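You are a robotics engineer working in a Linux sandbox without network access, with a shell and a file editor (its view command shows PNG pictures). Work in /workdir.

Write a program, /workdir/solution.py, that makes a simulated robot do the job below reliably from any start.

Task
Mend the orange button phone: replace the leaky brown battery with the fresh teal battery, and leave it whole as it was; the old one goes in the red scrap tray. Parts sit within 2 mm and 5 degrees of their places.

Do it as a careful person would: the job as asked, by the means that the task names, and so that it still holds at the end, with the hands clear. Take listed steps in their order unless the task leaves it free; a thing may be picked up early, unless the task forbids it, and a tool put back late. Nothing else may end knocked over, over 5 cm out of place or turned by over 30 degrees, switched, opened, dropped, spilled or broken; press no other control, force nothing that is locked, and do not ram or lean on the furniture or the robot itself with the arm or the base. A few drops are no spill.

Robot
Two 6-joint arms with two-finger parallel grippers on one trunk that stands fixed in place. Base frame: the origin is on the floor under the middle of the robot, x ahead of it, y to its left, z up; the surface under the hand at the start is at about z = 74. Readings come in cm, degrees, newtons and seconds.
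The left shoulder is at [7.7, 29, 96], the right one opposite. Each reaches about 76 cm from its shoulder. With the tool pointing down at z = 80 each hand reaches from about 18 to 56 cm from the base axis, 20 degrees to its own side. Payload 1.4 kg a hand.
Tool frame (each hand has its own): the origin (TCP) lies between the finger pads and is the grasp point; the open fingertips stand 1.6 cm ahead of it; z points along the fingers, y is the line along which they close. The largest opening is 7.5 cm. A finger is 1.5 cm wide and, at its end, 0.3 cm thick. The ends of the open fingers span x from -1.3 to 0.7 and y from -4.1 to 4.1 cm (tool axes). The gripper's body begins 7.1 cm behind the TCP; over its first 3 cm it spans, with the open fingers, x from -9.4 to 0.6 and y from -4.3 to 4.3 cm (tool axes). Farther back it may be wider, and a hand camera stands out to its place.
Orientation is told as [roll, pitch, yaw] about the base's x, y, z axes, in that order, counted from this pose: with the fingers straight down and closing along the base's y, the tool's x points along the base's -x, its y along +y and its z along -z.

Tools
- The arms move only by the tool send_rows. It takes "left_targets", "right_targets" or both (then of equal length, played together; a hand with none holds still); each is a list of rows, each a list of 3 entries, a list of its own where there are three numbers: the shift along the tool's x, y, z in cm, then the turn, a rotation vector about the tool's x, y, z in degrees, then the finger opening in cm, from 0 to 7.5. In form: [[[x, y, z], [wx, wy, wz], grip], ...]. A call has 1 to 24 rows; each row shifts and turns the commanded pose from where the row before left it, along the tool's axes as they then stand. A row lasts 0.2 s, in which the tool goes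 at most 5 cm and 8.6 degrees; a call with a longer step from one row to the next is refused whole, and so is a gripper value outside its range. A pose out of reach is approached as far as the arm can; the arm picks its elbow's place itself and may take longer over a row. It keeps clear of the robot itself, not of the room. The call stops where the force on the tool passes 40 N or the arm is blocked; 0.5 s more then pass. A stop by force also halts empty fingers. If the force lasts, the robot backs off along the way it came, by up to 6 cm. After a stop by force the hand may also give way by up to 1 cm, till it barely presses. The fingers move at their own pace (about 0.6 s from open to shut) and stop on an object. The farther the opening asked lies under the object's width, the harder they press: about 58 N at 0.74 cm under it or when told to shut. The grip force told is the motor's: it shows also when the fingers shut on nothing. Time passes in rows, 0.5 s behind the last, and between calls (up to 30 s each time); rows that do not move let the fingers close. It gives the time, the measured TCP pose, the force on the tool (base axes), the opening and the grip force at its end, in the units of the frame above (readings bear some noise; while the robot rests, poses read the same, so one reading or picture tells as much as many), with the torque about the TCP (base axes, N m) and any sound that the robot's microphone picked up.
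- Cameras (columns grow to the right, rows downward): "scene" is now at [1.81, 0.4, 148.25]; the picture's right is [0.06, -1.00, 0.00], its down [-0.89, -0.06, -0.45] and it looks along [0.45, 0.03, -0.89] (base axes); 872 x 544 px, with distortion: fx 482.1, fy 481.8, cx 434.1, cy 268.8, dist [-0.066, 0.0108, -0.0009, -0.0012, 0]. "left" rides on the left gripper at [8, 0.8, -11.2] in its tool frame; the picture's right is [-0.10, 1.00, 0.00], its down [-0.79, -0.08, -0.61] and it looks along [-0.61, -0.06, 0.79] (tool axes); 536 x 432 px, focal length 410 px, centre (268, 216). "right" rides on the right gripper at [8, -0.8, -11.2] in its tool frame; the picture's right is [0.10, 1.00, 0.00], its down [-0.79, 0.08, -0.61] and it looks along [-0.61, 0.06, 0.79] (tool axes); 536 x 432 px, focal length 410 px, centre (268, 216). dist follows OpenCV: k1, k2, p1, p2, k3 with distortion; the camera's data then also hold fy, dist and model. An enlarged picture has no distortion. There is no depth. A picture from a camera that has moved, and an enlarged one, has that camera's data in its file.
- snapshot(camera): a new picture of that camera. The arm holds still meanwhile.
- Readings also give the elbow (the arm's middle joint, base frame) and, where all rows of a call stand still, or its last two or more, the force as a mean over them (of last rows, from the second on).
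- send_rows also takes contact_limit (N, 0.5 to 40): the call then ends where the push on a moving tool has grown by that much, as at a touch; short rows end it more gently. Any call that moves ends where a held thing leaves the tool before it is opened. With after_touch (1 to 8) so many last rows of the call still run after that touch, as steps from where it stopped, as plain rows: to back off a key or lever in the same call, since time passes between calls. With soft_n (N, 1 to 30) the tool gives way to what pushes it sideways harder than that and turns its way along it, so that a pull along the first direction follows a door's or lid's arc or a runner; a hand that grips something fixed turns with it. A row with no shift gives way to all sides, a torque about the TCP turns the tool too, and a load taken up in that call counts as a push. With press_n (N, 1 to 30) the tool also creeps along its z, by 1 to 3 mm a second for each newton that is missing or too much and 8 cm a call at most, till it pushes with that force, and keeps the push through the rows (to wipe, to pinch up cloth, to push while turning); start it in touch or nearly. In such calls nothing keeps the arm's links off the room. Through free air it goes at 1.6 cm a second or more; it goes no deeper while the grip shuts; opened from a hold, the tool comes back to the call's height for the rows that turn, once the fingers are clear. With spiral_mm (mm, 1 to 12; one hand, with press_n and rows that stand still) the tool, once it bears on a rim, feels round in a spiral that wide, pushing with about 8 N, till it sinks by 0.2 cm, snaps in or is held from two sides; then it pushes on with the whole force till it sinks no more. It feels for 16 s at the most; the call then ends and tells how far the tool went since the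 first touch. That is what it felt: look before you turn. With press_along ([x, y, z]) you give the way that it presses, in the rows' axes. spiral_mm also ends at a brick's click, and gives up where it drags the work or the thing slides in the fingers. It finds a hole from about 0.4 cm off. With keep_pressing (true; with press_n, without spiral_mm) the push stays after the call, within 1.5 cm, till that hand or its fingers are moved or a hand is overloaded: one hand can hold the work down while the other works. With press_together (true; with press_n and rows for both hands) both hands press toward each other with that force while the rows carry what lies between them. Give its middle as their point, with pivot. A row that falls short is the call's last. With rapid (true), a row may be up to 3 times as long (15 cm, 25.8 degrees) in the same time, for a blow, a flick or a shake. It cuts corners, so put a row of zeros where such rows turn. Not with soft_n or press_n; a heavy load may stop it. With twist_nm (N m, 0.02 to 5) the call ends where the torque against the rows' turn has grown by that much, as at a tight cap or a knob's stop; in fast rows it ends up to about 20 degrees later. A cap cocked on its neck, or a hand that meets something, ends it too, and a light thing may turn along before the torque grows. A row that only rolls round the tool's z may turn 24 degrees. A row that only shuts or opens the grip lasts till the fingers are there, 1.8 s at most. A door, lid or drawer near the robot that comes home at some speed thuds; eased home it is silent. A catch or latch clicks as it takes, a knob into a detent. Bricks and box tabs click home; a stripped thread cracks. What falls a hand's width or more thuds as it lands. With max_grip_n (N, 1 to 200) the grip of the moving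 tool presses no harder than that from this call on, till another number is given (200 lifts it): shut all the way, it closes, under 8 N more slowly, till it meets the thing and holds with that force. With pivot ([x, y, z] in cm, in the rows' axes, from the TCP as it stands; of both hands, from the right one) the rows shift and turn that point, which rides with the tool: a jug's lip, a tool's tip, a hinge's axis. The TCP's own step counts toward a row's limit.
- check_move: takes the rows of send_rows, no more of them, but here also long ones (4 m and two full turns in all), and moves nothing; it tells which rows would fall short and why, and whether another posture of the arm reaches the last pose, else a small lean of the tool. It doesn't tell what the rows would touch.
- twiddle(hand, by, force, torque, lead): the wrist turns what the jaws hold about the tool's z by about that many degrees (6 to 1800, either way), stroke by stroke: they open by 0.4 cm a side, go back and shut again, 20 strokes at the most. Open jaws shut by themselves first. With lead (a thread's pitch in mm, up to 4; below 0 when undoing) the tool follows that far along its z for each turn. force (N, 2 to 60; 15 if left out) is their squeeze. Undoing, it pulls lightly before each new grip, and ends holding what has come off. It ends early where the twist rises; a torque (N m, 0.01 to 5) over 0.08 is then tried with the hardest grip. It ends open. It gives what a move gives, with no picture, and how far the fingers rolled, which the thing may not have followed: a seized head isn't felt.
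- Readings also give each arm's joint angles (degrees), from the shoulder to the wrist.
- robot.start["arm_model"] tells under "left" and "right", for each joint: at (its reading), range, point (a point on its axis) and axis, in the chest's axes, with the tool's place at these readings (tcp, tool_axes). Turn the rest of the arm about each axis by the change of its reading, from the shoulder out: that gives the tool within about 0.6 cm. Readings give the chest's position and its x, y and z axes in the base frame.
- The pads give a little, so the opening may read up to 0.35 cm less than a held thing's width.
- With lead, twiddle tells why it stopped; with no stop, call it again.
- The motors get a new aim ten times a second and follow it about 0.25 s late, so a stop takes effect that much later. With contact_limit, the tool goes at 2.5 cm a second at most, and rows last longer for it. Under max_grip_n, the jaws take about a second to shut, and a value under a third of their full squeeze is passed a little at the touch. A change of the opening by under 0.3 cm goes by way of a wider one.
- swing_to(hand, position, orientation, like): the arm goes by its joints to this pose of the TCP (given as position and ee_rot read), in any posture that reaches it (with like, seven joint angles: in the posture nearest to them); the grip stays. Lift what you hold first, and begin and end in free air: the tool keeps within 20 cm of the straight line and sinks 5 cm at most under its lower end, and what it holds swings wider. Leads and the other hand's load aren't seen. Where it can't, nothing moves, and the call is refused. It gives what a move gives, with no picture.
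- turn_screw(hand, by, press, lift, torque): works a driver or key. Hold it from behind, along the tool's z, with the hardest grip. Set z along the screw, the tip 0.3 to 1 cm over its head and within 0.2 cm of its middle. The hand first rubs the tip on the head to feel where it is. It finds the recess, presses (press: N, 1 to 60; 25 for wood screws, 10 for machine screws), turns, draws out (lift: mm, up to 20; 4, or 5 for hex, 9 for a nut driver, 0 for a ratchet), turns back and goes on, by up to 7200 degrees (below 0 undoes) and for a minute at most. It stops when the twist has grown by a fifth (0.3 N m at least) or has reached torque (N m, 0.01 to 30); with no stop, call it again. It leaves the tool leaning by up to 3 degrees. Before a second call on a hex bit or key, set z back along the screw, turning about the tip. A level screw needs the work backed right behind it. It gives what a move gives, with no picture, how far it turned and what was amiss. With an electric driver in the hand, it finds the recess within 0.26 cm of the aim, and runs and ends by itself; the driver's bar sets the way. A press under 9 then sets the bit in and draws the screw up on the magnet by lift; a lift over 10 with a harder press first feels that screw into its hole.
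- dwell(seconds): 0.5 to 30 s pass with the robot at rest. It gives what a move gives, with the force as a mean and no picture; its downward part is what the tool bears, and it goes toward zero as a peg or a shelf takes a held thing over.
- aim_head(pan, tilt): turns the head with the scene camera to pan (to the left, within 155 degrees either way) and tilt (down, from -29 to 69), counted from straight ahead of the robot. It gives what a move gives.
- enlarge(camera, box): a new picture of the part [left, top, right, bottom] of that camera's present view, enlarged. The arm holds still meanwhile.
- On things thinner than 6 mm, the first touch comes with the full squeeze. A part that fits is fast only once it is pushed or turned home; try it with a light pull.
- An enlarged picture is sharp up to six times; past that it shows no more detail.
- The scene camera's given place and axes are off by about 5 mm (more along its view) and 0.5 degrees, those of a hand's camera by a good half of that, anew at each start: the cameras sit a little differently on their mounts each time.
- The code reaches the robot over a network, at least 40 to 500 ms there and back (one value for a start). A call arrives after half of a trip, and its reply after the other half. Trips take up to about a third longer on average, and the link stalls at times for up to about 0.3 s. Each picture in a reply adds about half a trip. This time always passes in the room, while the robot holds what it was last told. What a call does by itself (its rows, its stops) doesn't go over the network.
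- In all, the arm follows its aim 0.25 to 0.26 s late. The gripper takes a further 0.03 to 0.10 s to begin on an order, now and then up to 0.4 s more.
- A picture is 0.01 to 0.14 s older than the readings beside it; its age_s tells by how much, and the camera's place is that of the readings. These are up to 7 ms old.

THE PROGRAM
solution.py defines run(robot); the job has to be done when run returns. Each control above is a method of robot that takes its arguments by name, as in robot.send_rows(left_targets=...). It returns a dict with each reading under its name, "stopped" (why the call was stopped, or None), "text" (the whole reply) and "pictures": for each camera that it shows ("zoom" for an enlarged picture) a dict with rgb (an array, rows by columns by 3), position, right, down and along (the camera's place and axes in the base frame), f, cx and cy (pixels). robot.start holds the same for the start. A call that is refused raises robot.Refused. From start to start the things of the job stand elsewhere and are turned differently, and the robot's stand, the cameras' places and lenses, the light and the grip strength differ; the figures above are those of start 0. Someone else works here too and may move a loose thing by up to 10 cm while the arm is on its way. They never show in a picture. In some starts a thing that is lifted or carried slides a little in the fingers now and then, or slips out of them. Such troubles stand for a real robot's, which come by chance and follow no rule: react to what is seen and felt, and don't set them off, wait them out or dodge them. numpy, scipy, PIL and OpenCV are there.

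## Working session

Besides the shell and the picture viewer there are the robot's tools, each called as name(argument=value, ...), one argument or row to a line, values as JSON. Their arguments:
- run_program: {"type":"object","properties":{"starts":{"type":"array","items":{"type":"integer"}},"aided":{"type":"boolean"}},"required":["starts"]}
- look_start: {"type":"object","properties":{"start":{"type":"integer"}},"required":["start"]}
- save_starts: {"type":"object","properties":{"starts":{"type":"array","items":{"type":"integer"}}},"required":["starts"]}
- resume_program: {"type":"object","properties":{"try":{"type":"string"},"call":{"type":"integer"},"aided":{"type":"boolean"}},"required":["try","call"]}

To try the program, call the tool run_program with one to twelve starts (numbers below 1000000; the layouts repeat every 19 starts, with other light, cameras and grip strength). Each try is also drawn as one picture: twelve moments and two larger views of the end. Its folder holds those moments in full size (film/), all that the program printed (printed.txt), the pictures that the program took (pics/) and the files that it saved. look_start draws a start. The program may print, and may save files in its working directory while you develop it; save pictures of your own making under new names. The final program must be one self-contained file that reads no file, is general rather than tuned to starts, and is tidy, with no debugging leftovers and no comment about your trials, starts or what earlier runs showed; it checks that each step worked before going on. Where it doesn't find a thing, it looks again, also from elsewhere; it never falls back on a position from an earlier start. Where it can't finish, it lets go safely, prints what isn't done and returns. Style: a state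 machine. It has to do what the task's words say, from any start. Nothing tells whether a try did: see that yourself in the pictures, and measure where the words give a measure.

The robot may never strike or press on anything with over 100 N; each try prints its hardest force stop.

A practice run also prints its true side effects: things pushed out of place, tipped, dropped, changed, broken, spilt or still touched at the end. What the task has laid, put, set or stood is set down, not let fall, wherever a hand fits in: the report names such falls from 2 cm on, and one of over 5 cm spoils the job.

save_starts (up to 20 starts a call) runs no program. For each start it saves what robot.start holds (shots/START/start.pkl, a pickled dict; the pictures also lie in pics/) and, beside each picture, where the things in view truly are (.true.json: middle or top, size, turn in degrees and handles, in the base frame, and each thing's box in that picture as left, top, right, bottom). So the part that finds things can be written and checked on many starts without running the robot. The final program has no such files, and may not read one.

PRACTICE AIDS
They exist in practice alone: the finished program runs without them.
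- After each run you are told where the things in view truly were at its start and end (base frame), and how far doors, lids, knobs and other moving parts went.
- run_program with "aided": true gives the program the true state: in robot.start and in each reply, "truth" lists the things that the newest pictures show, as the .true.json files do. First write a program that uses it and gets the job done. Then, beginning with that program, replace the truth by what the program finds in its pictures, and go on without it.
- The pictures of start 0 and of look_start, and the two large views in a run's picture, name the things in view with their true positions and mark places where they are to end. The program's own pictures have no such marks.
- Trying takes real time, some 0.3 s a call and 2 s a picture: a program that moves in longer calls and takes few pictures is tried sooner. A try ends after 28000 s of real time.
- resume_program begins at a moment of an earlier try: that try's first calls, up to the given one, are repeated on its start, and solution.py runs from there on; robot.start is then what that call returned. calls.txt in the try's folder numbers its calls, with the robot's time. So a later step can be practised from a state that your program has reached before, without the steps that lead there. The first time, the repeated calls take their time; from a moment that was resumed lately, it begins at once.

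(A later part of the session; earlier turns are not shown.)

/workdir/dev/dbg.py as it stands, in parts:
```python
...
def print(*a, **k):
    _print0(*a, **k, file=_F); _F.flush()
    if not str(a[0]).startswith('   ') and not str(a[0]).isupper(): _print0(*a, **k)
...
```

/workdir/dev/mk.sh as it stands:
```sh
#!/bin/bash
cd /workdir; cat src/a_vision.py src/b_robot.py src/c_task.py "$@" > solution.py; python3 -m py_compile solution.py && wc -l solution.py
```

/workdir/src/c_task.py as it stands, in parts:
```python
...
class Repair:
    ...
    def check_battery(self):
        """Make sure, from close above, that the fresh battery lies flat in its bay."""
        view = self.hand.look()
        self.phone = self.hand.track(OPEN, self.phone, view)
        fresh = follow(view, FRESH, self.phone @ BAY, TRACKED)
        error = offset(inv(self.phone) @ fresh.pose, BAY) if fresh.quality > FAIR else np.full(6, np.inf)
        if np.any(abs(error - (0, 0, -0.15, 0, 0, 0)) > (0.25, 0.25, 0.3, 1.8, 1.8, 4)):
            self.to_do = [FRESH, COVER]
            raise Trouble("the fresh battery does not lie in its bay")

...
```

```bash
cd /workdir && python3 dev/sum.py 062; awk '/^SEAT_COVER/{c++} c==1' runs/062_start6009/log.txt | grep -v -E "follow|spot|leaflet" | head -75 | cut -c1-230
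```

```text
062_start5012 L15: LIFT6(pop) aside take4 SCRAP take3 FRESH4 take3 COVER5 FAST1(snap) I | F14 ph1.2
062_start6000 L15: LIFT5(pop) aside take4 SCRAP take4 FRESH9 take3 COVER4 FAST1(snap) I | F13 ph1.4
062_start6001 L16: LIFT7(pop) aside take5 SCRAP take4 FRESH7 take4 COVER6 FAST1(snap) I | F17 ph0.6
062_start6002 L17: LIFT7(pop) aside take2 SCRAP[!the old battery left the fingers] REC take2 SCRAP take2 FRESH4 take2 COVER4 FAST1(snap) I | F11 ph1.2
062_start6003 L18: LIFT5(pop) aside take3 SCRAP take2 FRESH6 take5 COVER4(snap) FAST I | F11 ph2.0
062_start6004 L0: LIFT5(pop) aside take4 SCRAP take5 FRESH3 take4 COVER5 FAST1(snap) I | F12 ph0.6
062_start6005 L1: LIFT5(pop) aside take3 SCRAP take2 FRESH4 take8 COVER6 FAST3(snap) I | F14 ph1.3
062_start6006 L2: LIFT3(pop) aside take5 SCRAP take5 FRESH4 take4 COVER5 FAST4(snap) I | F12 ph1.4
062_start6007 L3: LIFT3(pop) aside take4 SCRAP take7 FRESH4 take2 COVER4 FAST3(snap) I | F11 ph0.6
062_start6008 L4: LIFT5(pop) aside take5 SCRAP take2 FRESH4 take5 COVER4 FAST1(snap) I | F13 ph1.4
062_start6009 L5: LIFT5(pop) aside take5 SCRAP take2 FRESH5 take4 COVER4 FAST4[!the cover's catch does not take] REC aside take[!the fresh battery does not lie in its bay] REC take4 aside take3 FRESH4 take2 COVER7(snap) FAST I | F12 ph1.2
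062_start6010 L6: LIFT4(pop) aside take3 SCRAP take2 FRESH4 take5 COVER4 FAST3(snap) I | F13 ph1.1
SEAT_COVER
      R t227 move<go<carry n6 by [-1.47  0.09 -3.1  -0.15 -0.26  0.06] -> [37.1, 7.97, 78.76] [0.0, -23.0, 19.8] F [0.1, -1.0, -0.2] w 4.7  
        TRUE orange battery cover [36.9, 8.4, 77.3] 19.0 0 [76.8, 77.7]
      R t230 move<go<carry n11 by [  2.51 -14.82  -1.38  -2.85  -0.23  -4.42] -> [40.17, -6.59, 79.2] [1.0, -23.4, 24.3] F [0.8, 0.4, 0.1] w 4.7  
        TRUE orange battery cover [40.0, -6.2, 77.9] 24.0 0 [77.5, 78.3]
   ERR [ 0.    0.   -0.01  0.    0.01 -0.01] has_moved<still<seat
   ERR [-0.78  0.25  2.24 -0.3  -1.06 -0.61] seat<seat_cover<step
      R t233 move<nudge<seat n5 by [-0.04 -0.31  1.61 -0.48  1.57 -0.43] -> [40.9, -6.62, 78.03] [1.7, -22.6, 24.8] F [-1.0, -0.7, 0.5] w 4.7  
        TRUE orange battery cover [40.7, -6.2, 76.7] 25.0 1 [76.3, 77.2]
   ERR [ 0.04 -0.03  0.03 -0.13 -0.05 -0.19] has_moved<still<seat
   ERR [-0.14 -0.05  1.06  0.36 -0.23  0.38] seat<seat_cover<step
      R t235 move<nudge<seat n3 by [-0.02  0.14  0.38  0.66 -0.02  0.26] -> [41.02, -6.43, 77.72] [1.3, -22.5, 24.6] F [-0.7, -0.3, 0.5] w 4.7  
        TRUE orange battery cover [41.0, -6.2, 76.4] 24.0 1 [76.0, 76.9]
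   ERR [-0.12  0.14  0.02 -0.08 -0.04  0.13] has_moved<still<seat
   ERR [ 0.1  -0.1   0.74  0.08  0.   -0.07] seat<seat_cover<step
      R t236 move<nudge<seat n3 by [ 0.4   0.04  0.32  0.06  0.23 -0.08] -> [40.96, -6.4, 77.48] [1.1, -22.5, 24.7] F [0.7, 0.0, 0.5] w 4.7  
        TRUE orange battery cover [40.9, -6.2, 76.1] 24.0 1 [75.7, 76.6]
   ERR [-0.01  0.01  0.02 -0.02  0.06  0.  ] has_moved<still<seat
   ERR [ 0.07 -0.07  0.46 -0.05  0.31  0.06] seat<seat_cover<step
      R t238 move<nudge<seat n3 by [ 0.19  0.04  0.3   0.02 -0.29  0.04] -> [40.84, -6.35, 77.19] [1.0, -22.5, 24.8] F [-0.4, 0.4, 0.5] w 4.7  
        TRUE fresh teal battery [41.4, -6.0, 75.7] 23.0 3 [75.3, 76.1]
        TRUE orange battery cover [40.8, -6.1, 75.9] 24.0 1 [75.4, 76.3]
   ERR [ 0.    0.01 -0.01 -0.    0.01  0.1 ] has_moved<still<seat
   ERR [-0.02  0.02  0.18 -0.06  0.23  0.05] seat<seat_cover<step
FASTEN_COVER
   ERR [-0.26  0.02  0.17 -0.06  0.18  0.04] cover_error<fasten_cover<step
      R t239 move<nudge<fasten_cover n3 by [-0.26 -0.07  0.3  -0.25 -0.33  0.26] -> [41.21, -6.24, 77.14] [1.2, -23.1, 24.5] F [-0.3, -0.9, 1.9] w 4.7  
        TRUE orange button phone [42.7, -5.2, 75.3] 25.0 0 [74.6, 76.1]
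        TRUE fresh teal battery [41.6, -6.0, 75.7] 25.0 4 [75.3, 76.1]
        TRUE orange battery cover [41.1, -5.9, 75.9] 24.0 0 [75.5, 76.3]
        TRUE orange battery cover [41.1, -5.9, 75.9] 24.0 0 [75.4, 76.3]
   ERR [ 0.03  0.    0.15  0.13 -0.12 -0.48] cover_error<fasten_cover<step
      R t241 move<nudge<fasten_cover n3 by [ 0.31 -0.05  0.25 -0.08  0.33 -0.75] -> [41.27, -6.22, 77.08] [1.1, -23.3, 24.8] F [-0.6, -0.4, 3.2] w 4.7  
        TRUE orange button phone [42.8, -5.1, 75.3] 25.0 0 [74.6, 76.1]
        TRUE fresh teal battery [41.6, -6.0, 75.7] 25.0 2 [75.4, 76.0]
        TRUE orange battery cover [41.2, -5.9, 75.8] 24.0 0 [75.4, 76.2]
   ERR [ 0.04 -0.01  0.11  0.06 -0.22 -0.15] cover_error<fasten_cover<step
      R t242 move<nudge<fasten_cover n3 by [-0.11  0.04  0.09 -0.04 -0.08 -0.1 ] -> [41.27, -6.18, 77.07] [1.0, -23.3, 24.9] F [-0.8, -1.3, 4.0] w 4.7  
        TRUE fresh teal battery [41.6, -6.0, 75.8] 25.0 0 [75.5, 76.0]
   ERR [ 0.04 -0.02  0.1  -0.01 -0.22 -0.07] cover_error<fasten_cover<step
      R t244 move<nudge<fasten_cover n3 by [ 0.08  0.01  0.12 -0.03  0.15 -0.04] -> [41.29, -6.14, 77.05] [1.0, -23.3, 24.9] F [-2.0, -0.8, 5.5] w 4.7  
        TRUE orange button phone [42.8, -5.1, 75.3] 24.0 0 [74.6, 76.1]
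      R t247 press<fasten_cover<step n12 by [0. 0. 0. 0. 0. 0.] -> [41.79, -5.9, 76.98] [0.9, -24.3, 25.2] F [-2.2, -1.0, 8.2] w 4.7  
        TRUE orange button phone [43.4, -4.8, 75.3] 25.0 0 [74.6, 76.1]
        TRUE fresh teal battery [42.2, -5.7, 75.7] 26.0 0 [75.5, 76.0]
        TRUE orange battery cover [41.8, -5.6, 75.8] 25.0 0 [75.4, 76.2]
      R t248 move<lift_off<fasten_cover n4 by [-0.68  0.04 -1.23 -0.05 -0.38  0.02] -> [41.8, -5.83, 77.08] [1.0, -24.4, 25.2] F [0.4, 0.9, 3.2] w 4.7  
        TRUE fresh teal battery [42.2, -5.7, 75.8] 26.0 0 [75.5, 76.0]
      R t250 move<lift_off<fasten_cover n3 by [-0.38 -0.04 -0.93 -0.    0.   -0.  ] -> [41.38, -6.17, 77.2] [0.8, -23.2, 25.2] F [0.5, -0.3, -0.6] w 4.7  
        TRUE orange button phone [43.0, -5.1, 75.3] 25.0 0 [74.6, 76.1]
        TRUE fresh teal battery [41.8, -6.0, 75.7] 25.0 4 [75.3, 76.1]
        TRUE orange battery cover [41.3, -5.9, 75.9] 25.0 1 [75.4, 76.3]
      R t251 move<lift_off<fasten_cover n3 by [-0.84  0.08 -0.73 -0.    0.   -0.  ] -> [41.38, -6.18, 77.95] [0.7, -22.4, 25.2] F [-0.6, -0.2, 0.0] w 4.7  
        TRUE orange button phone [42.8, -5.2, 75.3] 25.0 0 [74.6, 76.1]
        TRUE fresh teal battery [41.6, -6.1, 75.7] 25.0 4 [75.3, 76.1]
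        TRUE orange battery cover [41.3, -5.9, 76.6] 25.0 2 [76.1, 77.1]
   ERR [ 0.09  0.03  0.95 -0.33  1.46 -0.32] cover_error<fasten_cover<step
  trouble: the cover's catch does not take
RECOVER
PUT_ASIDE
      R t252 move<go<carry n2 by [-0.45  0.01 -1.09  0.    0.    0.  ] -> [41.4, -6.24, 79.07] [0.8, -22.4, 25.2] F [-0.4, 0.2, -0.6] w 4.7  
        TRUE orange battery cover [41.2, -5.9, 77.8] 25.0 2 [77.2, 78.3]
        TRUE orange battery cover [41.2, -5.9, 77.8] 25.0 2 [77.3, 78.3]
      R t256 move<go<carry n14 by [ -1.91 -19.73   0.85   0.07  -3.36  -0.34] -> [51.86, -22.8, 79.22] [0.8, -26.1, 25.6] F [-0.2, 0.5, -0.2] w 4.7  
        TRUE orange battery cover [51.8, -22.6, 77.9] 25.0 2 [77.4, 78.4]
    #85 share table 1.00
      R t258 move<lower<set_down n3 by [ 0.56  0.04  0.78 -0.16  0.55  0.09] -> [51.81, -22.8, 78.42] [1.0, -25.6, 25.5] F [-0.7, 0.2, 0.6] w 4.7  
        TRUE orange battery cover [51.8, -22.6, 77.1] 25.0 1 [76.7, 77.6]
      R t259 move<lower<set_down n2 by [ 0.22 -0.01  0.45 -0.   -0.    0.  ] -> [51.9, -22.83, 77.98] [0.9, -25.7, 25.5] F [-1.0, 0.1, -0.1] w 4.7  
        TRUE orange battery cover [51.9, -22.6, 76.7] 25.0 1 [76.2, 77.2]
      R t260 move<lower<set_down n2 by [ 0.22 -0.01  0.45  0.   -0.    0.  ] -> [51.88, -22.82, 77.48] [1.0, -25.7, 25.5] F [0.8, 0.2, 0.1] w 4.7  
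        TRUE orange battery cover [51.8, -22.6, 76.2] 25.0 1 [75.8, 76.7]
      R t261 move<lower<set_down n2 by [ 0.22 -0.01  0.45 -0.   -0.   -0.  ] -> [51.88, -22.83, 76.85] [1.0, -25.5, 25.5] F [0.6, -0.2, -0.2] w 4.7  
        TRUE orange battery cover [51.9, -22.6, 75.6] 25.0 1 [75.1, 76.0]
      R t262 move<lower<set_down n2 by [ 0.22 -0.01  0.45 -0.    0.   -0.  ] -> [51.92, -22.78, 76.5] [0.9, -25.8, 25.6] F [-0.2, 0.8, 0.6] w 4.7  
```

```bash
cd /workdir && awk '/^SEAT_FRESH/{c++} /^SEAT_COVER/{if(c==1) exit} c==1' runs/062_start6009/log.txt | grep -E "TRUE (fresh|orange button)|seat<|check_battery|release|^[A-Z]" | grep -v has_moved| cut -c1-200; grep -E "ERR.*check_battery" runs/062_start6009/log.txt; echo; cat > dev/t92.py <<'E'
import glob,re,numpy as np
np.set_printoptions(precision=2,suppress=True,linewidth=200)
rows=[]
for f in sorted(glob.glob('runs/0[4-9]*/log.txt')):
    if int(f[5:8])<48: continue
    T={};st=None
    for l in open(f):
        if l.strip().isupper() and not l.startswith(' '): st=l.strip()
        m=re.match(r'\s+TRUE (.*?) \[(.*?)\] (\S+) (\S+) \[(.*?)\]',l)
        if m: T[m[1]]=(np.array(eval(m[2])),float(m[3]),float(m[4]),eval(m[5]))
        if 'ERR' in l and 'check_battery' in l and 'fresh teal battery' in T:
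            e=np.array(l.split('[')[1].split(']')[0].split(),float); b=T['fresh teal battery']
            rows.append((f[5:-8],st,e,b[2],b[3][1]))
good=np.array([r[2] for r in rows if r[3]==0 and r[4]<75.95]); print(len(rows),len(good))
print(np.percentile(good,[0,0.5,2,50,98,99.5,100],axis=0))
for r in rows:
    if r[3]>0 or r[4]>=75.95: print(*r)
E
python3 dev/t92.py
```

```text
SEAT_FRESH
        TRUE fresh teal battery [47.6, -12.9, 77.5] 31.0 0 [77.2, 77.8]
        TRUE fresh teal battery [41.1, -6.2, 77.7] 24.0 1 [77.4, 78.0]
    #49 follow open phone q1.00 [42.69 -5.49 75.98  0.21  1.75 25.02] track<seat<seat_fresh
   ERR [-0.36 -0.2   2.12  0.36  0.59 -0.12] seat<seat_fresh<step
        TRUE fresh teal battery [41.3, -5.9, 76.6] 24.0 0 [76.3, 76.9]
    #50 follow open phone q0.99 [42.71 -5.51 75.94  0.16  1.72 24.66] track<seat<seat_fresh
   ERR [-0.08  0.05  1.04  0.01  0.09  0.05] seat<seat_fresh<step
        TRUE fresh teal battery [41.2, -5.9, 76.2] 24.0 0 [76.0, 76.5]
    #51 follow open phone q1.00 [42.78 -5.56 75.91  0.18  1.71 24.56] track<seat<seat_fresh
   ERR [-0.19  0.03  0.67 -0.17  0.16  0.02] seat<seat_fresh<step
        TRUE fresh teal battery [41.3, -5.8, 76.4] 24.0 0 [76.1, 76.7]
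    #52 follow open phone q0.99 [42.8  -5.57 75.96  0.18  1.63 24.51] track<seat<seat_fresh
   ERR [ 0.02  0.05  0.84 -0.13 -0.1   0.12] seat<seat_fresh<step
        TRUE fresh teal battery [41.4, -5.8, 76.2] 24.0 0 [75.9, 76.5]
    #53 follow open phone q0.99 [42.82 -5.62 75.95  0.16  1.61 24.45] track<seat<seat_fresh
   ERR [ 0.1   0.06  0.64  0.   -0.41  0.11] seat<seat_fresh<step
        TRUE fresh teal battery [41.4, -5.8, 75.9] 24.0 0 [75.6, 76.1]
    #54 follow open phone q0.99 [42.87 -5.6  75.93  0.09  1.67 24.5 ] track<seat<seat_fresh
   ERR [-0.01  0.05  0.29  0.08 -0.05  0.  ] seat<seat_fresh<step
      R t192 jaws<release<seat_fresh n4 by [0. 0. 0. 0. 0. 0.] -> [41.86, -6.04, 77.17] [0.7, -11.2, 24.3] F [-0.9, -0.2, 0.3] w 5.82  
        TRUE fresh teal battery [41.5, -6.1, 75.7] 23.0 3 [75.3, 76.1]
    #55 follow open phone q1.00 [42.76 -5.6  75.96  0.21  1.91 24.63] track<check_battery<seat_fresh
    #55 follow fresh battery q0.94 [41.57 -6.33 75.78 -0.15  1.57 23.35] check_battery<seat_fresh<step
   ERR [ 0.06 -0.17  0.01 -0.4  -0.25 -1.29] check_battery<seat_fresh<step
SURVEY
FIND_PART
TAKE_PART
    #63 follow open phone q1.00 [42.67 -5.5  75.76  0.18  1.82 24.86] track<check_battery<take_part
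    #63 follow fresh battery q0.90 [41.53 -6.23 75.57 -0.19  1.52 23.57] check_battery<take_part<step
   ERR [ 0.1  -0.18  0.01 -0.4  -0.22 -1.3 ] check_battery<take_part<step
   ERR [ 0.06 -0.17  0.01 -0.4  -0.25 -1.29] check_battery<seat_fresh<step
   ERR [ 0.1  -0.18  0.01 -0.4  -0.22 -1.3 ] check_battery<take_part<step
   ERR [ 0.04 -0.29  0.03 -0.3  -0.1   0.53] check_battery<take_part<step
   ERR [ 0.03 -0.06 -0.06  0.03 -0.06 -0.05] check_battery<seat_fresh<step
   ERR [ 0.07 -0.05 -0.1  -0.04 -0.1  -0.15] check_battery<take_part<step

327 324
[[-0.36 -0.08 -0.13 -0.13 -1.25 -0.66]
 [-0.07 -0.07 -0.13 -0.11 -0.34 -0.65]
 [-0.07 -0.06 -0.12 -0.1  -0.31 -0.52]
 [-0.01 -0.02 -0.06  0.   -0.12 -0.04]
 [ 0.08  0.05  0.02  0.13  0.14  0.36]
 [ 0.08  0.06  0.06  0.17  0.27  0.44]
 [ 0.11  0.06  0.08  0.21  0.29  0.49]]
062_start6009 SEAT_FRESH [ 0.06 -0.17  0.01 -0.4  -0.25 -1.29] 3.0 76.1
062_start6009 TAKE_PART [ 0.1  -0.18  0.01 -0.4  -0.22 -1.3 ] 3.0 76.1
062_start6009 TAKE_PART [ 0.04 -0.29  0.03 -0.3  -0.1   0.53] 4.0 76.1
```

```bash
cd /workdir && python3 - <<'E'
import sys; sys.path.insert(0,'dev'); from ed import Ed
with Ed('src/c_task.py') as e:
    e.rep('(0.25, 0.25, 0.3, 1.8, 1.8, 4)','(0.25, 0.14, 0.3, 1.8, 1.8, 2)')
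E
dev/mk.sh dev/dbg.py
```

```text
1489 solution.py
```

run_program(
  starts=[6011,6012,6013,6014,6015,6016,6017,6018,6019,6020,6021,6022],
  aided=true,
)

```text
start 6011: the program ran to its end; ended at 302 s after 201 calls; force stops 0; side effects: none; picture: runs/063_start6011/film.png
truly, at the start (base frame, cm): orange button phone middle [50.0, -6.2, 75.3], turned -100.0 degrees; fresh teal battery middle [45.8, -14.0, 75.6], turned -113.0 degrees; orange battery cover middle [48.2, -5.9, 75.7], turned -100.0 degrees; scrap top [58.2, 16.9, 74.4], turned -97.0 degrees; blue repair pad middle [45.5, -7.1, 74.6], turned -113.0 degrees; red scrap tray middle [58.2, 16.9, 75.5], turned -97.0 degrees; battery leaflet middle [74.2, -17.9, 87.3], turned -85.0 degrees
truly, at the end (base frame, cm): orange button phone middle [50.2, -5.2, 75.3], turned -99.0 degrees; orange battery cover middle [48.4, -5.0, 75.7], turned -99.0 degrees; leaky brown battery middle [58.3, 17.8, 74.7], turned -94.0 degrees; scrap top [58.2, 16.9, 74.4], turned -97.0 degrees; blue repair pad middle [45.5, -7.1, 74.6], turned -113.0 degrees; red scrap tray middle [58.2, 16.9, 75.5], turned -97.0 degrees
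The phone has its fresh battery and is closed; the old battery is in the scrap tray.
pictures 81

start 6012: the program ran to its end; ended at 297 s after 187 calls; force stops 0; side effects: none; picture: runs/063_start6012/film.png
truly, at the start (base frame, cm): orange button phone middle [31.0, -16.6, 75.3], turned -128.0 degrees; fresh teal battery middle [29.7, -29.6, 75.6], turned -125.0 degrees; orange battery cover middle [29.6, -15.5, 75.7], turned -128.0 degrees; scrap top [26.4, 6.1, 74.4], turned -55.0 degrees; red scrap tray middle [26.4, 6.1, 75.5], turned -55.0 degrees; blue repair pad middle [30.8, -22.8, 74.6], turned -125.0 degrees; battery leaflet middle [65.6, -15.9, 87.3], turned -85.0 degrees
truly, at the end (base frame, cm): orange button phone middle [30.8, -16.2, 75.3], turned -127.0 degrees; orange battery cover middle [29.3, -15.1, 75.7], turned -127.0 degrees; leaky brown battery middle [27.5, 6.1, 74.7], turned -93.0 degrees; scrap top [26.4, 6.1, 74.4], turned -55.0 degrees; blue repair pad middle [30.8, -22.8, 74.6], turned -125.0 degrees; red scrap tray middle [26.4, 6.1, 75.5], turned -55.0 degrees
The phone has its fresh battery and is closed; the old battery is in the scrap tray.
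pictures 75

start 6013: the program ran to its end; ended at 244 s after 207 calls; force stops 0; side effects: none; picture: runs/063_start6013/film.png
truly, at the start (base frame, cm): orange button phone middle [38.0, -1.7, 75.3], turned -85.0 degrees; fresh teal battery middle [45.1, -8.6, 75.6], turned -75.0 degrees; orange battery cover middle [36.2, -1.9, 75.7], turned -85.0 degrees; scrap top [25.4, 19.5, 74.4], turned -71.0 degrees; red scrap tray middle [25.4, 19.5, 75.5], turned -71.0 degrees; blue repair pad middle [40.6, -3.4, 74.6], turned -75.0 degrees
truly, at the end (base frame, cm): orange button phone middle [37.7, -2.3, 75.3], turned -86.0 degrees; orange battery cover middle [35.9, -2.4, 75.7], turned -87.0 degrees; leaky brown battery middle [25.3, 19.0, 74.7], turned -89.0 degrees; scrap top [25.4, 19.5, 74.4], turned -71.0 degrees; red scrap tray middle [25.4, 19.5, 75.5], turned -71.0 degrees; blue repair pad middle [40.6, -3.4, 74.6], turned -75.0 degrees
The phone has its fresh battery and is closed; the old battery is in the scrap tray.
pictures 83

start 6014: the program ran to its end; ended at 237 s after 204 calls; force stops 0; side effects: none; picture: runs/063_start6014/film.png
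truly, at the start (base frame, cm): orange button phone middle [39.6, -19.3, 75.3], turned -81.0 degrees; fresh teal battery middle [49.0, -25.5, 75.6], turned -75.0 degrees; orange battery cover middle [37.8, -19.6, 75.7], turned -81.0 degrees; scrap top [38.9, 5.0, 74.4], turned -103.0 degrees; red scrap tray middle [38.9, 5.0, 75.5], turned -103.0 degrees; blue repair pad middle [44.5, -20.3, 74.6], turned -75.0 degrees
truly, at the end (base frame, cm): orange button phone middle [39.5, -21.5, 75.3], turned -81.0 degrees; fresh teal battery middle [38.0, -21.8, 75.6], turned -81.0 degrees; orange battery cover middle [37.7, -21.8, 75.7], turned -81.0 degrees; leaky brown battery middle [39.6, 5.8, 74.7], turned -139.0 degrees; scrap top [38.8, 5.0, 74.4], turned -103.0 degrees; blue repair pad middle [44.5, -20.3, 74.6], turned -75.0 degrees; red scrap tray middle [38.8, 5.0, 75.5], turned -103.0 degrees
The phone has its fresh battery and is closed; the old battery is in the scrap tray.
pictures 82

start 6015: the program ran to its end; ended at 245 s after 195 calls; force stops 0; side effects: none; picture: runs/063_start6015/film.png
truly, at the start (base frame, cm): orange button phone middle [42.0, -8.7, 75.3], turned -114.0 degrees; fresh teal battery middle [41.6, -16.2, 75.6], turned -105.0 degrees; orange battery cover middle [40.4, -8.0, 75.7], turned -114.0 degrees; blue repair pad middle [40.3, -9.5, 74.6], turned -105.0 degrees; red scrap tray middle [40.6, 16.3, 75.5], turned -84.0 degrees; battery leaflet middle [66.7, -10.3, 87.3], turned -92.0 degrees
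truly, at the end (base frame, cm): orange button phone middle [41.6, -8.2, 75.3], turned -114.0 degrees; orange battery cover middle [40.0, -7.4, 75.7], turned -114.0 degrees; leaky brown battery middle [42.5, 16.6, 74.7], turned -90.0 degrees; scrap top [40.6, 16.3, 74.4], turned -84.0 degrees; red scrap tray middle [40.6, 16.3, 75.5], turned -84.0 degrees; blue repair pad middle [40.3, -9.5, 74.6], turned -105.0 degrees
  trouble: the left hand does not see the old battery
The phone has its fresh battery and is closed; the old battery is in the scrap tray.
pictures 84

start 6016: the program ran to its end; ended at 332 s after 201 calls; force stops 0; side effects: none; picture: runs/063_start6016/film.png
truly, at the start (base frame, cm): orange button phone middle [32.2, -8.9, 75.3], turned -65.0 degrees; fresh teal battery middle [36.8, -15.3, 75.6], turned -53.0 degrees; orange battery cover middle [30.5, -9.6, 75.7], turned -65.0 degrees; scrap top [32.8, 11.9, 74.4], turned -97.0 degrees; red scrap tray middle [32.8, 11.9, 75.5], turned -97.0 degrees; blue repair pad middle [30.6, -12.2, 74.6], turned -53.0 degrees; battery leaflet middle [58.5, -16.9, 87.3], turned -93.0 degrees
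truly, at the end (base frame, cm): orange button phone middle [31.6, -9.2, 75.3], turned -63.0 degrees; fresh teal battery middle [30.3, -9.8, 75.6], turned -63.0 degrees; orange battery cover middle [30.0, -10.0, 75.7], turned -64.0 degrees; leaky brown battery middle [33.5, 10.2, 74.7], turned -139.0 degrees; scrap top [32.7, 11.7, 74.4], turned -98.0 degrees; blue repair pad middle [30.6, -12.2, 74.6], turned -53.0 degrees; red scrap tray middle [32.7, 11.7, 75.5], turned -98.0 degrees; battery leaflet middle [58.5, -16.9, 87.3], turned -93.0 degrees
The phone has its fresh battery and is closed; the old battery is in the scrap tray.
pictures 82

start 6017: the program ran to its end; ended at 249 s after 222 calls; force stops 0; side effects: none; picture: runs/063_start6017/film.png
truly, at the start (base frame, cm): orange button phone middle [43.5, 9.7, 75.3], turned -76.0 degrees; fresh teal battery middle [45.6, -1.4, 75.6], turned -87.0 degrees; orange battery cover middle [41.7, 9.2, 75.7], turned -76.0 degrees; scrap top [23.7, 26.4, 74.4], turned -87.0 degrees; red scrap tray middle [23.7, 26.4, 75.5], turned -87.0 degrees; blue repair pad middle [42.3, 4.6, 74.6], turned -87.0 degrees; battery leaflet middle [67.4, -11.3, 87.3], turned -90.0 degrees
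truly, at the end (base frame, cm): orange button phone middle [44.1, 8.7, 75.3], turned -74.0 degrees; orange battery cover middle [42.3, 8.2, 75.7], turned -74.0 degrees; leaky brown battery middle [25.1, 25.0, 74.7], turned -89.0 degrees; scrap top [23.7, 26.6, 74.4], turned -87.0 degrees; red scrap tray middle [23.7, 26.6, 75.5], turned -87.0 degrees; blue repair pad middle [42.3, 4.6, 74.6], turned -87.0 degrees
The phone has its fresh battery and is closed; the old battery is in the scrap tray.
pictures 87

start 6018: the program ran to its end; ended at 267 s after 210 calls; force stops 0; side effects: none; picture: runs/063_start6018/film.png
truly, at the start (base frame, cm): orange button phone middle [34.5, -15.7, 75.3], turned -84.0 degrees; fresh teal battery middle [39.6, -26.2, 75.6], turned -98.0 degrees; orange battery cover middle [32.8, -15.9, 75.7], turned -84.0 degrees; scrap top [35.6, 10.1, 74.4], turned -84.0 degrees; blue repair pad middle [37.5, -19.6, 74.6], turned -98.0 degrees; red scrap tray middle [35.6, 10.1, 75.5], turned -84.0 degrees; battery leaflet middle [62.9, -25.4, 87.3], turned -88.0 degrees
truly, at the end (base frame, cm): orange button phone middle [34.1, -16.7, 75.3], turned -82.0 degrees; fresh teal battery middle [32.6, -16.8, 75.6], turned -82.0 degrees; orange battery cover middle [32.4, -16.9, 75.7], turned -82.0 degrees; leaky brown battery middle [35.7, 9.8, 74.7], turned -136.0 degrees; scrap top [35.6, 10.1, 74.4], turned -84.0 degrees; blue repair pad middle [37.5, -19.7, 74.6], turned -98.0 degrees; red scrap tray middle [35.6, 10.1, 75.5], turned -84.0 degrees; battery leaflet middle [62.9, -25.4, 87.3], turned -88.0 degrees
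The phone has its fresh battery and is closed; the old battery is in the scrap tray.
pictures 85

start 6019: the program ran to its end; ended at 287 s after 195 calls; force stops 0; side effects: none; picture: runs/063_start6019/film.png
truly, at the start (base frame, cm): orange button phone middle [40.7, -4.9, 75.3], turned -104.0 degrees; fresh teal battery middle [39.6, -15.9, 75.6], turned -103.0 degrees; orange battery cover middle [39.0, -4.5, 75.7], turned -104.0 degrees; scrap top [28.8, 18.3, 74.4], turned -67.0 degrees; blue repair pad middle [38.1, -9.1, 74.6], turned -103.0 degrees; red scrap tray middle [28.8, 18.3, 75.5], turned -67.0 degrees; battery leaflet middle [65.6, -21.7, 87.3], turned -88.0 degrees
truly, at the end (base frame, cm): orange button phone middle [40.9, -3.8, 75.3], turned -105.0 degrees; orange battery cover middle [39.1, -3.3, 75.7], turned -105.0 degrees; leaky brown battery middle [30.3, 17.4, 74.7], turned -45.0 degrees; scrap top [28.8, 18.3, 74.4], turned -67.0 degrees; red scrap tray middle [28.8, 18.3, 75.5], turned -67.0 degrees; blue repair pad middle [38.1, -9.1, 74.6], turned -103.0 degrees; battery leaflet middle [65.6, -21.7, 87.3], turned -88.0 degrees
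The phone has its fresh battery and is closed; the old battery is in the scrap tray.
pictures 79

start 6020: the program ran to its end; ended at 271 s after 217 calls; force stops 0; side effects: none; picture: runs/063_start6020/film.png
truly, at the start (base frame, cm): orange button phone middle [38.1, -6.4, 75.3], turned -121.0 degrees; fresh teal battery middle [42.1, -16.7, 75.6], turned -107.0 degrees; orange battery cover middle [36.6, -5.5, 75.7], turned -121.0 degrees; scrap top [45.4, 14.2, 74.4], turned -58.0 degrees; blue repair pad middle [41.0, -9.9, 74.6], turned -107.0 degrees; red scrap tray middle [45.4, 14.2, 75.5], turned -58.0 degrees; battery leaflet middle [73.2, -12.9, 87.3], turned -97.0 degrees
truly, at the end (base frame, cm): orange button phone middle [38.2, -4.9, 75.3], turned -125.0 degrees; orange battery cover middle [36.8, -3.8, 75.7], turned -125.0 degrees; leaky brown battery middle [46.7, 12.9, 74.7], turned -91.0 degrees; scrap top [45.4, 14.1, 74.4], turned -58.0 degrees; blue repair pad middle [41.0, -9.9, 74.6], turned -107.0 degrees; red scrap tray middle [45.4, 14.1, 75.5], turned -58.0 degrees
The phone has its fresh battery and is closed; the old battery is in the scrap tray.
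pictures 89

start 6021: the program ran to its end; ended at 335 s after 214 calls; force stops 0; side effects: none; picture: runs/063_start6021/film.png
truly, at the start (base frame, cm): orange button phone middle [37.3, -4.2, 75.3], turned -113.0 degrees; fresh teal battery middle [39.4, -13.2, 75.6], turned -122.0 degrees; orange battery cover middle [35.6, -3.5, 75.7], turned -113.0 degrees; scrap top [35.1, 17.3, 74.4], turned -87.0 degrees; red scrap tray middle [35.1, 17.3, 75.5], turned -87.0 degrees; blue repair pad middle [40.2, -6.3, 74.6], turned -122.0 degrees; battery leaflet middle [68.5, -5.6, 87.3], turned -85.0 degrees
truly, at the end (base frame, cm): orange button phone middle [37.4, -2.9, 75.3], turned -115.0 degrees; orange battery cover middle [35.8, -2.1, 75.7], turned -115.0 degrees; leaky brown battery middle [36.1, 17.3, 74.7], turned -90.0 degrees; scrap top [35.1, 17.3, 74.4], turned -87.0 degrees; red scrap tray middle [35.1, 17.3, 75.5], turned -87.0 degrees; blue repair pad middle [40.2, -6.3, 74.6], turned -122.0 degrees
The phone has its fresh battery and is closed; the old battery is in the scrap tray.
pictures 82

start 6022: the program ran to its end; ended at 291 s after 216 calls; force stops 0; side effects: none; picture: runs/063_start6022/film.png
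truly, at the start (base frame, cm): orange button phone middle [41.6, -17.7, 75.3], turned -97.0 degrees; fresh teal battery middle [41.4, -25.3, 75.6], turned -107.0 degrees; orange battery cover middle [39.8, -17.5, 75.7], turned -97.0 degrees; scrap top [35.8, 15.9, 74.4], turned -72.0 degrees; blue repair pad middle [40.4, -18.5, 74.6], turned -107.0 degrees; red scrap tray middle [35.8, 15.9, 75.5], turned -72.0 degrees; battery leaflet middle [68.1, -9.5, 87.3], turned -94.0 degrees
truly, at the end (base frame, cm): orange button phone middle [41.3, -17.6, 75.3], turned -97.0 degrees; orange battery cover middle [39.5, -17.3, 75.7], turned -97.0 degrees; leaky brown battery middle [35.7, 17.1, 74.7], turned -41.0 degrees; scrap top [35.8, 15.9, 74.4], turned -72.0 degrees; red scrap tray middle [35.8, 15.9, 75.5], turned -72.0 degrees; blue repair pad middle [40.4, -18.5, 74.6], turned -107.0 degrees
The phone has its fresh battery and is closed; the old battery is in the scrap tray.
pictures 88
```

```bash
cd /workdir && python3 dev/sum.py 063
```

```text
063_start6011 L7: LIFT3(pop) aside take5 SCRAP take5 FRESH3 take2 COVER7 FAST1(snap) I | F12 ph1.0
063_start6012 L8: LIFT4(pop) aside take2 SCRAP take3 FRESH3 take2 COVER4 FAST2(snap) I | F14 ph0.4
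063_start6013 L9: LIFT4(pop) aside take2 SCRAP take5 FRESH8 take2 COVER4 FAST3(snap) I | F12 ph0.7
063_start6014 L10: LIFT5(pop) aside take3 SCRAP take6 FRESH5 take2 COVER4 FAST2(snap) I | F12 ph2.2
063_start6015 L11: LIFT8(pop) aside take5 SCRAP[!the left hand does not see the old battery] REC take2 FRESH4 take4 COVER5 FAST1(snap) I | F14 ph0.6
063_start6016 L12: LIFT5(pop) aside take4 SCRAP take3 FRESH4 take4 COVER4 FAST3(snap) I | F15 ph0.7
063_start6017 L13: LIFT6(pop) aside take2 SCRAP take3 FRESH10 take4 COVER3 FAST4(snap) I | F12 ph1.2
063_start6018 L14: LIFT5(pop) aside take6 SCRAP take4 FRESH4 take5 COVER3 FAST3(snap) I | F12 ph1.1
063_start6019 L15: LIFT4(pop) aside take2 SCRAP take3 FRESH4 take4 COVER6 FAST1(snap) I | F13 ph1.1
063_start6020 L16: LIFT8(pop) aside take3 SCRAP take4 FRESH6 take4 COVER5 FAST1(snap) I | F13 ph1.5
063_start6021 L17: LIFT7(pop) aside take4 SCRAP take2 FRESH3 take2 COVER5 FAST4(snap) I | F14 ph1.3
063_start6022 L18: LIFT11(pop) aside take3 SCRAP take3 FRESH8 take2 COVER5 FAST1(snap) I | F12 ph0.3
```

```bash
cd /workdir && dev/mk.sh && cp solution.py v/solution_064.py && md5sum solution.py && awk 'length>120' solution.py | wc -l && diff v/solution_059.py solution.py; python3 -m pyflakes solution.py 2>&1 | head
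```

```text
1413 solution.py
f49868b13a289898ab49140568c37270  solution.py
0
237c237,238
< LENS = arc(4.32, 0, 0, 0.65, 0, 360, DARK)
---
> LENS_X = 4.32
> LENS = arc(LENS_X, 0, 0, 0.65, 0, 360, DARK)
463c464,467
<     """The cover's outline is much the same both ways round, so the ribs at its lower end count as well."""
---
>     """Outlines are much the same both ways round, so the phone's lens and the cover's ribs count as well."""
>     if thing is CLOSED:
>         head, foot = (view.share("dark", sighting.pose @ shift(x), 0.4, 0.4) for x in (LENS_X, -LENS_X))
>         return sighting.quality + 0.3 * (head - foot)
661c665
<         self.slack, self.way_out = np.zeros(6), None
---
>         self.slack, self.way_out, self.hover_height = np.zeros(6), None, HOVER
826c830
<         self.go(shift(z=HOVER) @ guess @ spot_on_it, within=1.5)
---
>         self.go(shift(z=self.hover_height) @ guess @ spot_on_it, within=1.5)
1050a1055,1056
> # Where a stage keeps failing, the hands look from these heights in turn.
> HOVER_HEIGHTS = (HOVER, HOVER, HOVER - 1.2, HOVER + 1.5)
1078a1085,1086
>             for hand in self.hands:
>                 hand.hover_height = HOVER_HEIGHTS[self.troubles[stage] % len(HOVER_HEIGHTS)]
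1209c1217
<         if np.any(abs(error - (0, 0, -0.15, 0, 0, 0)) > (0.25, 0.25, 0.3, 1.8, 1.8, 4)):
---
>         if np.any(abs(error - (0, 0, -0.15, 0, 0, 0)) > (0.25, 0.14, 0.3, 1.8, 1.8, 2)):
python3.13: No module named pyflakes
```

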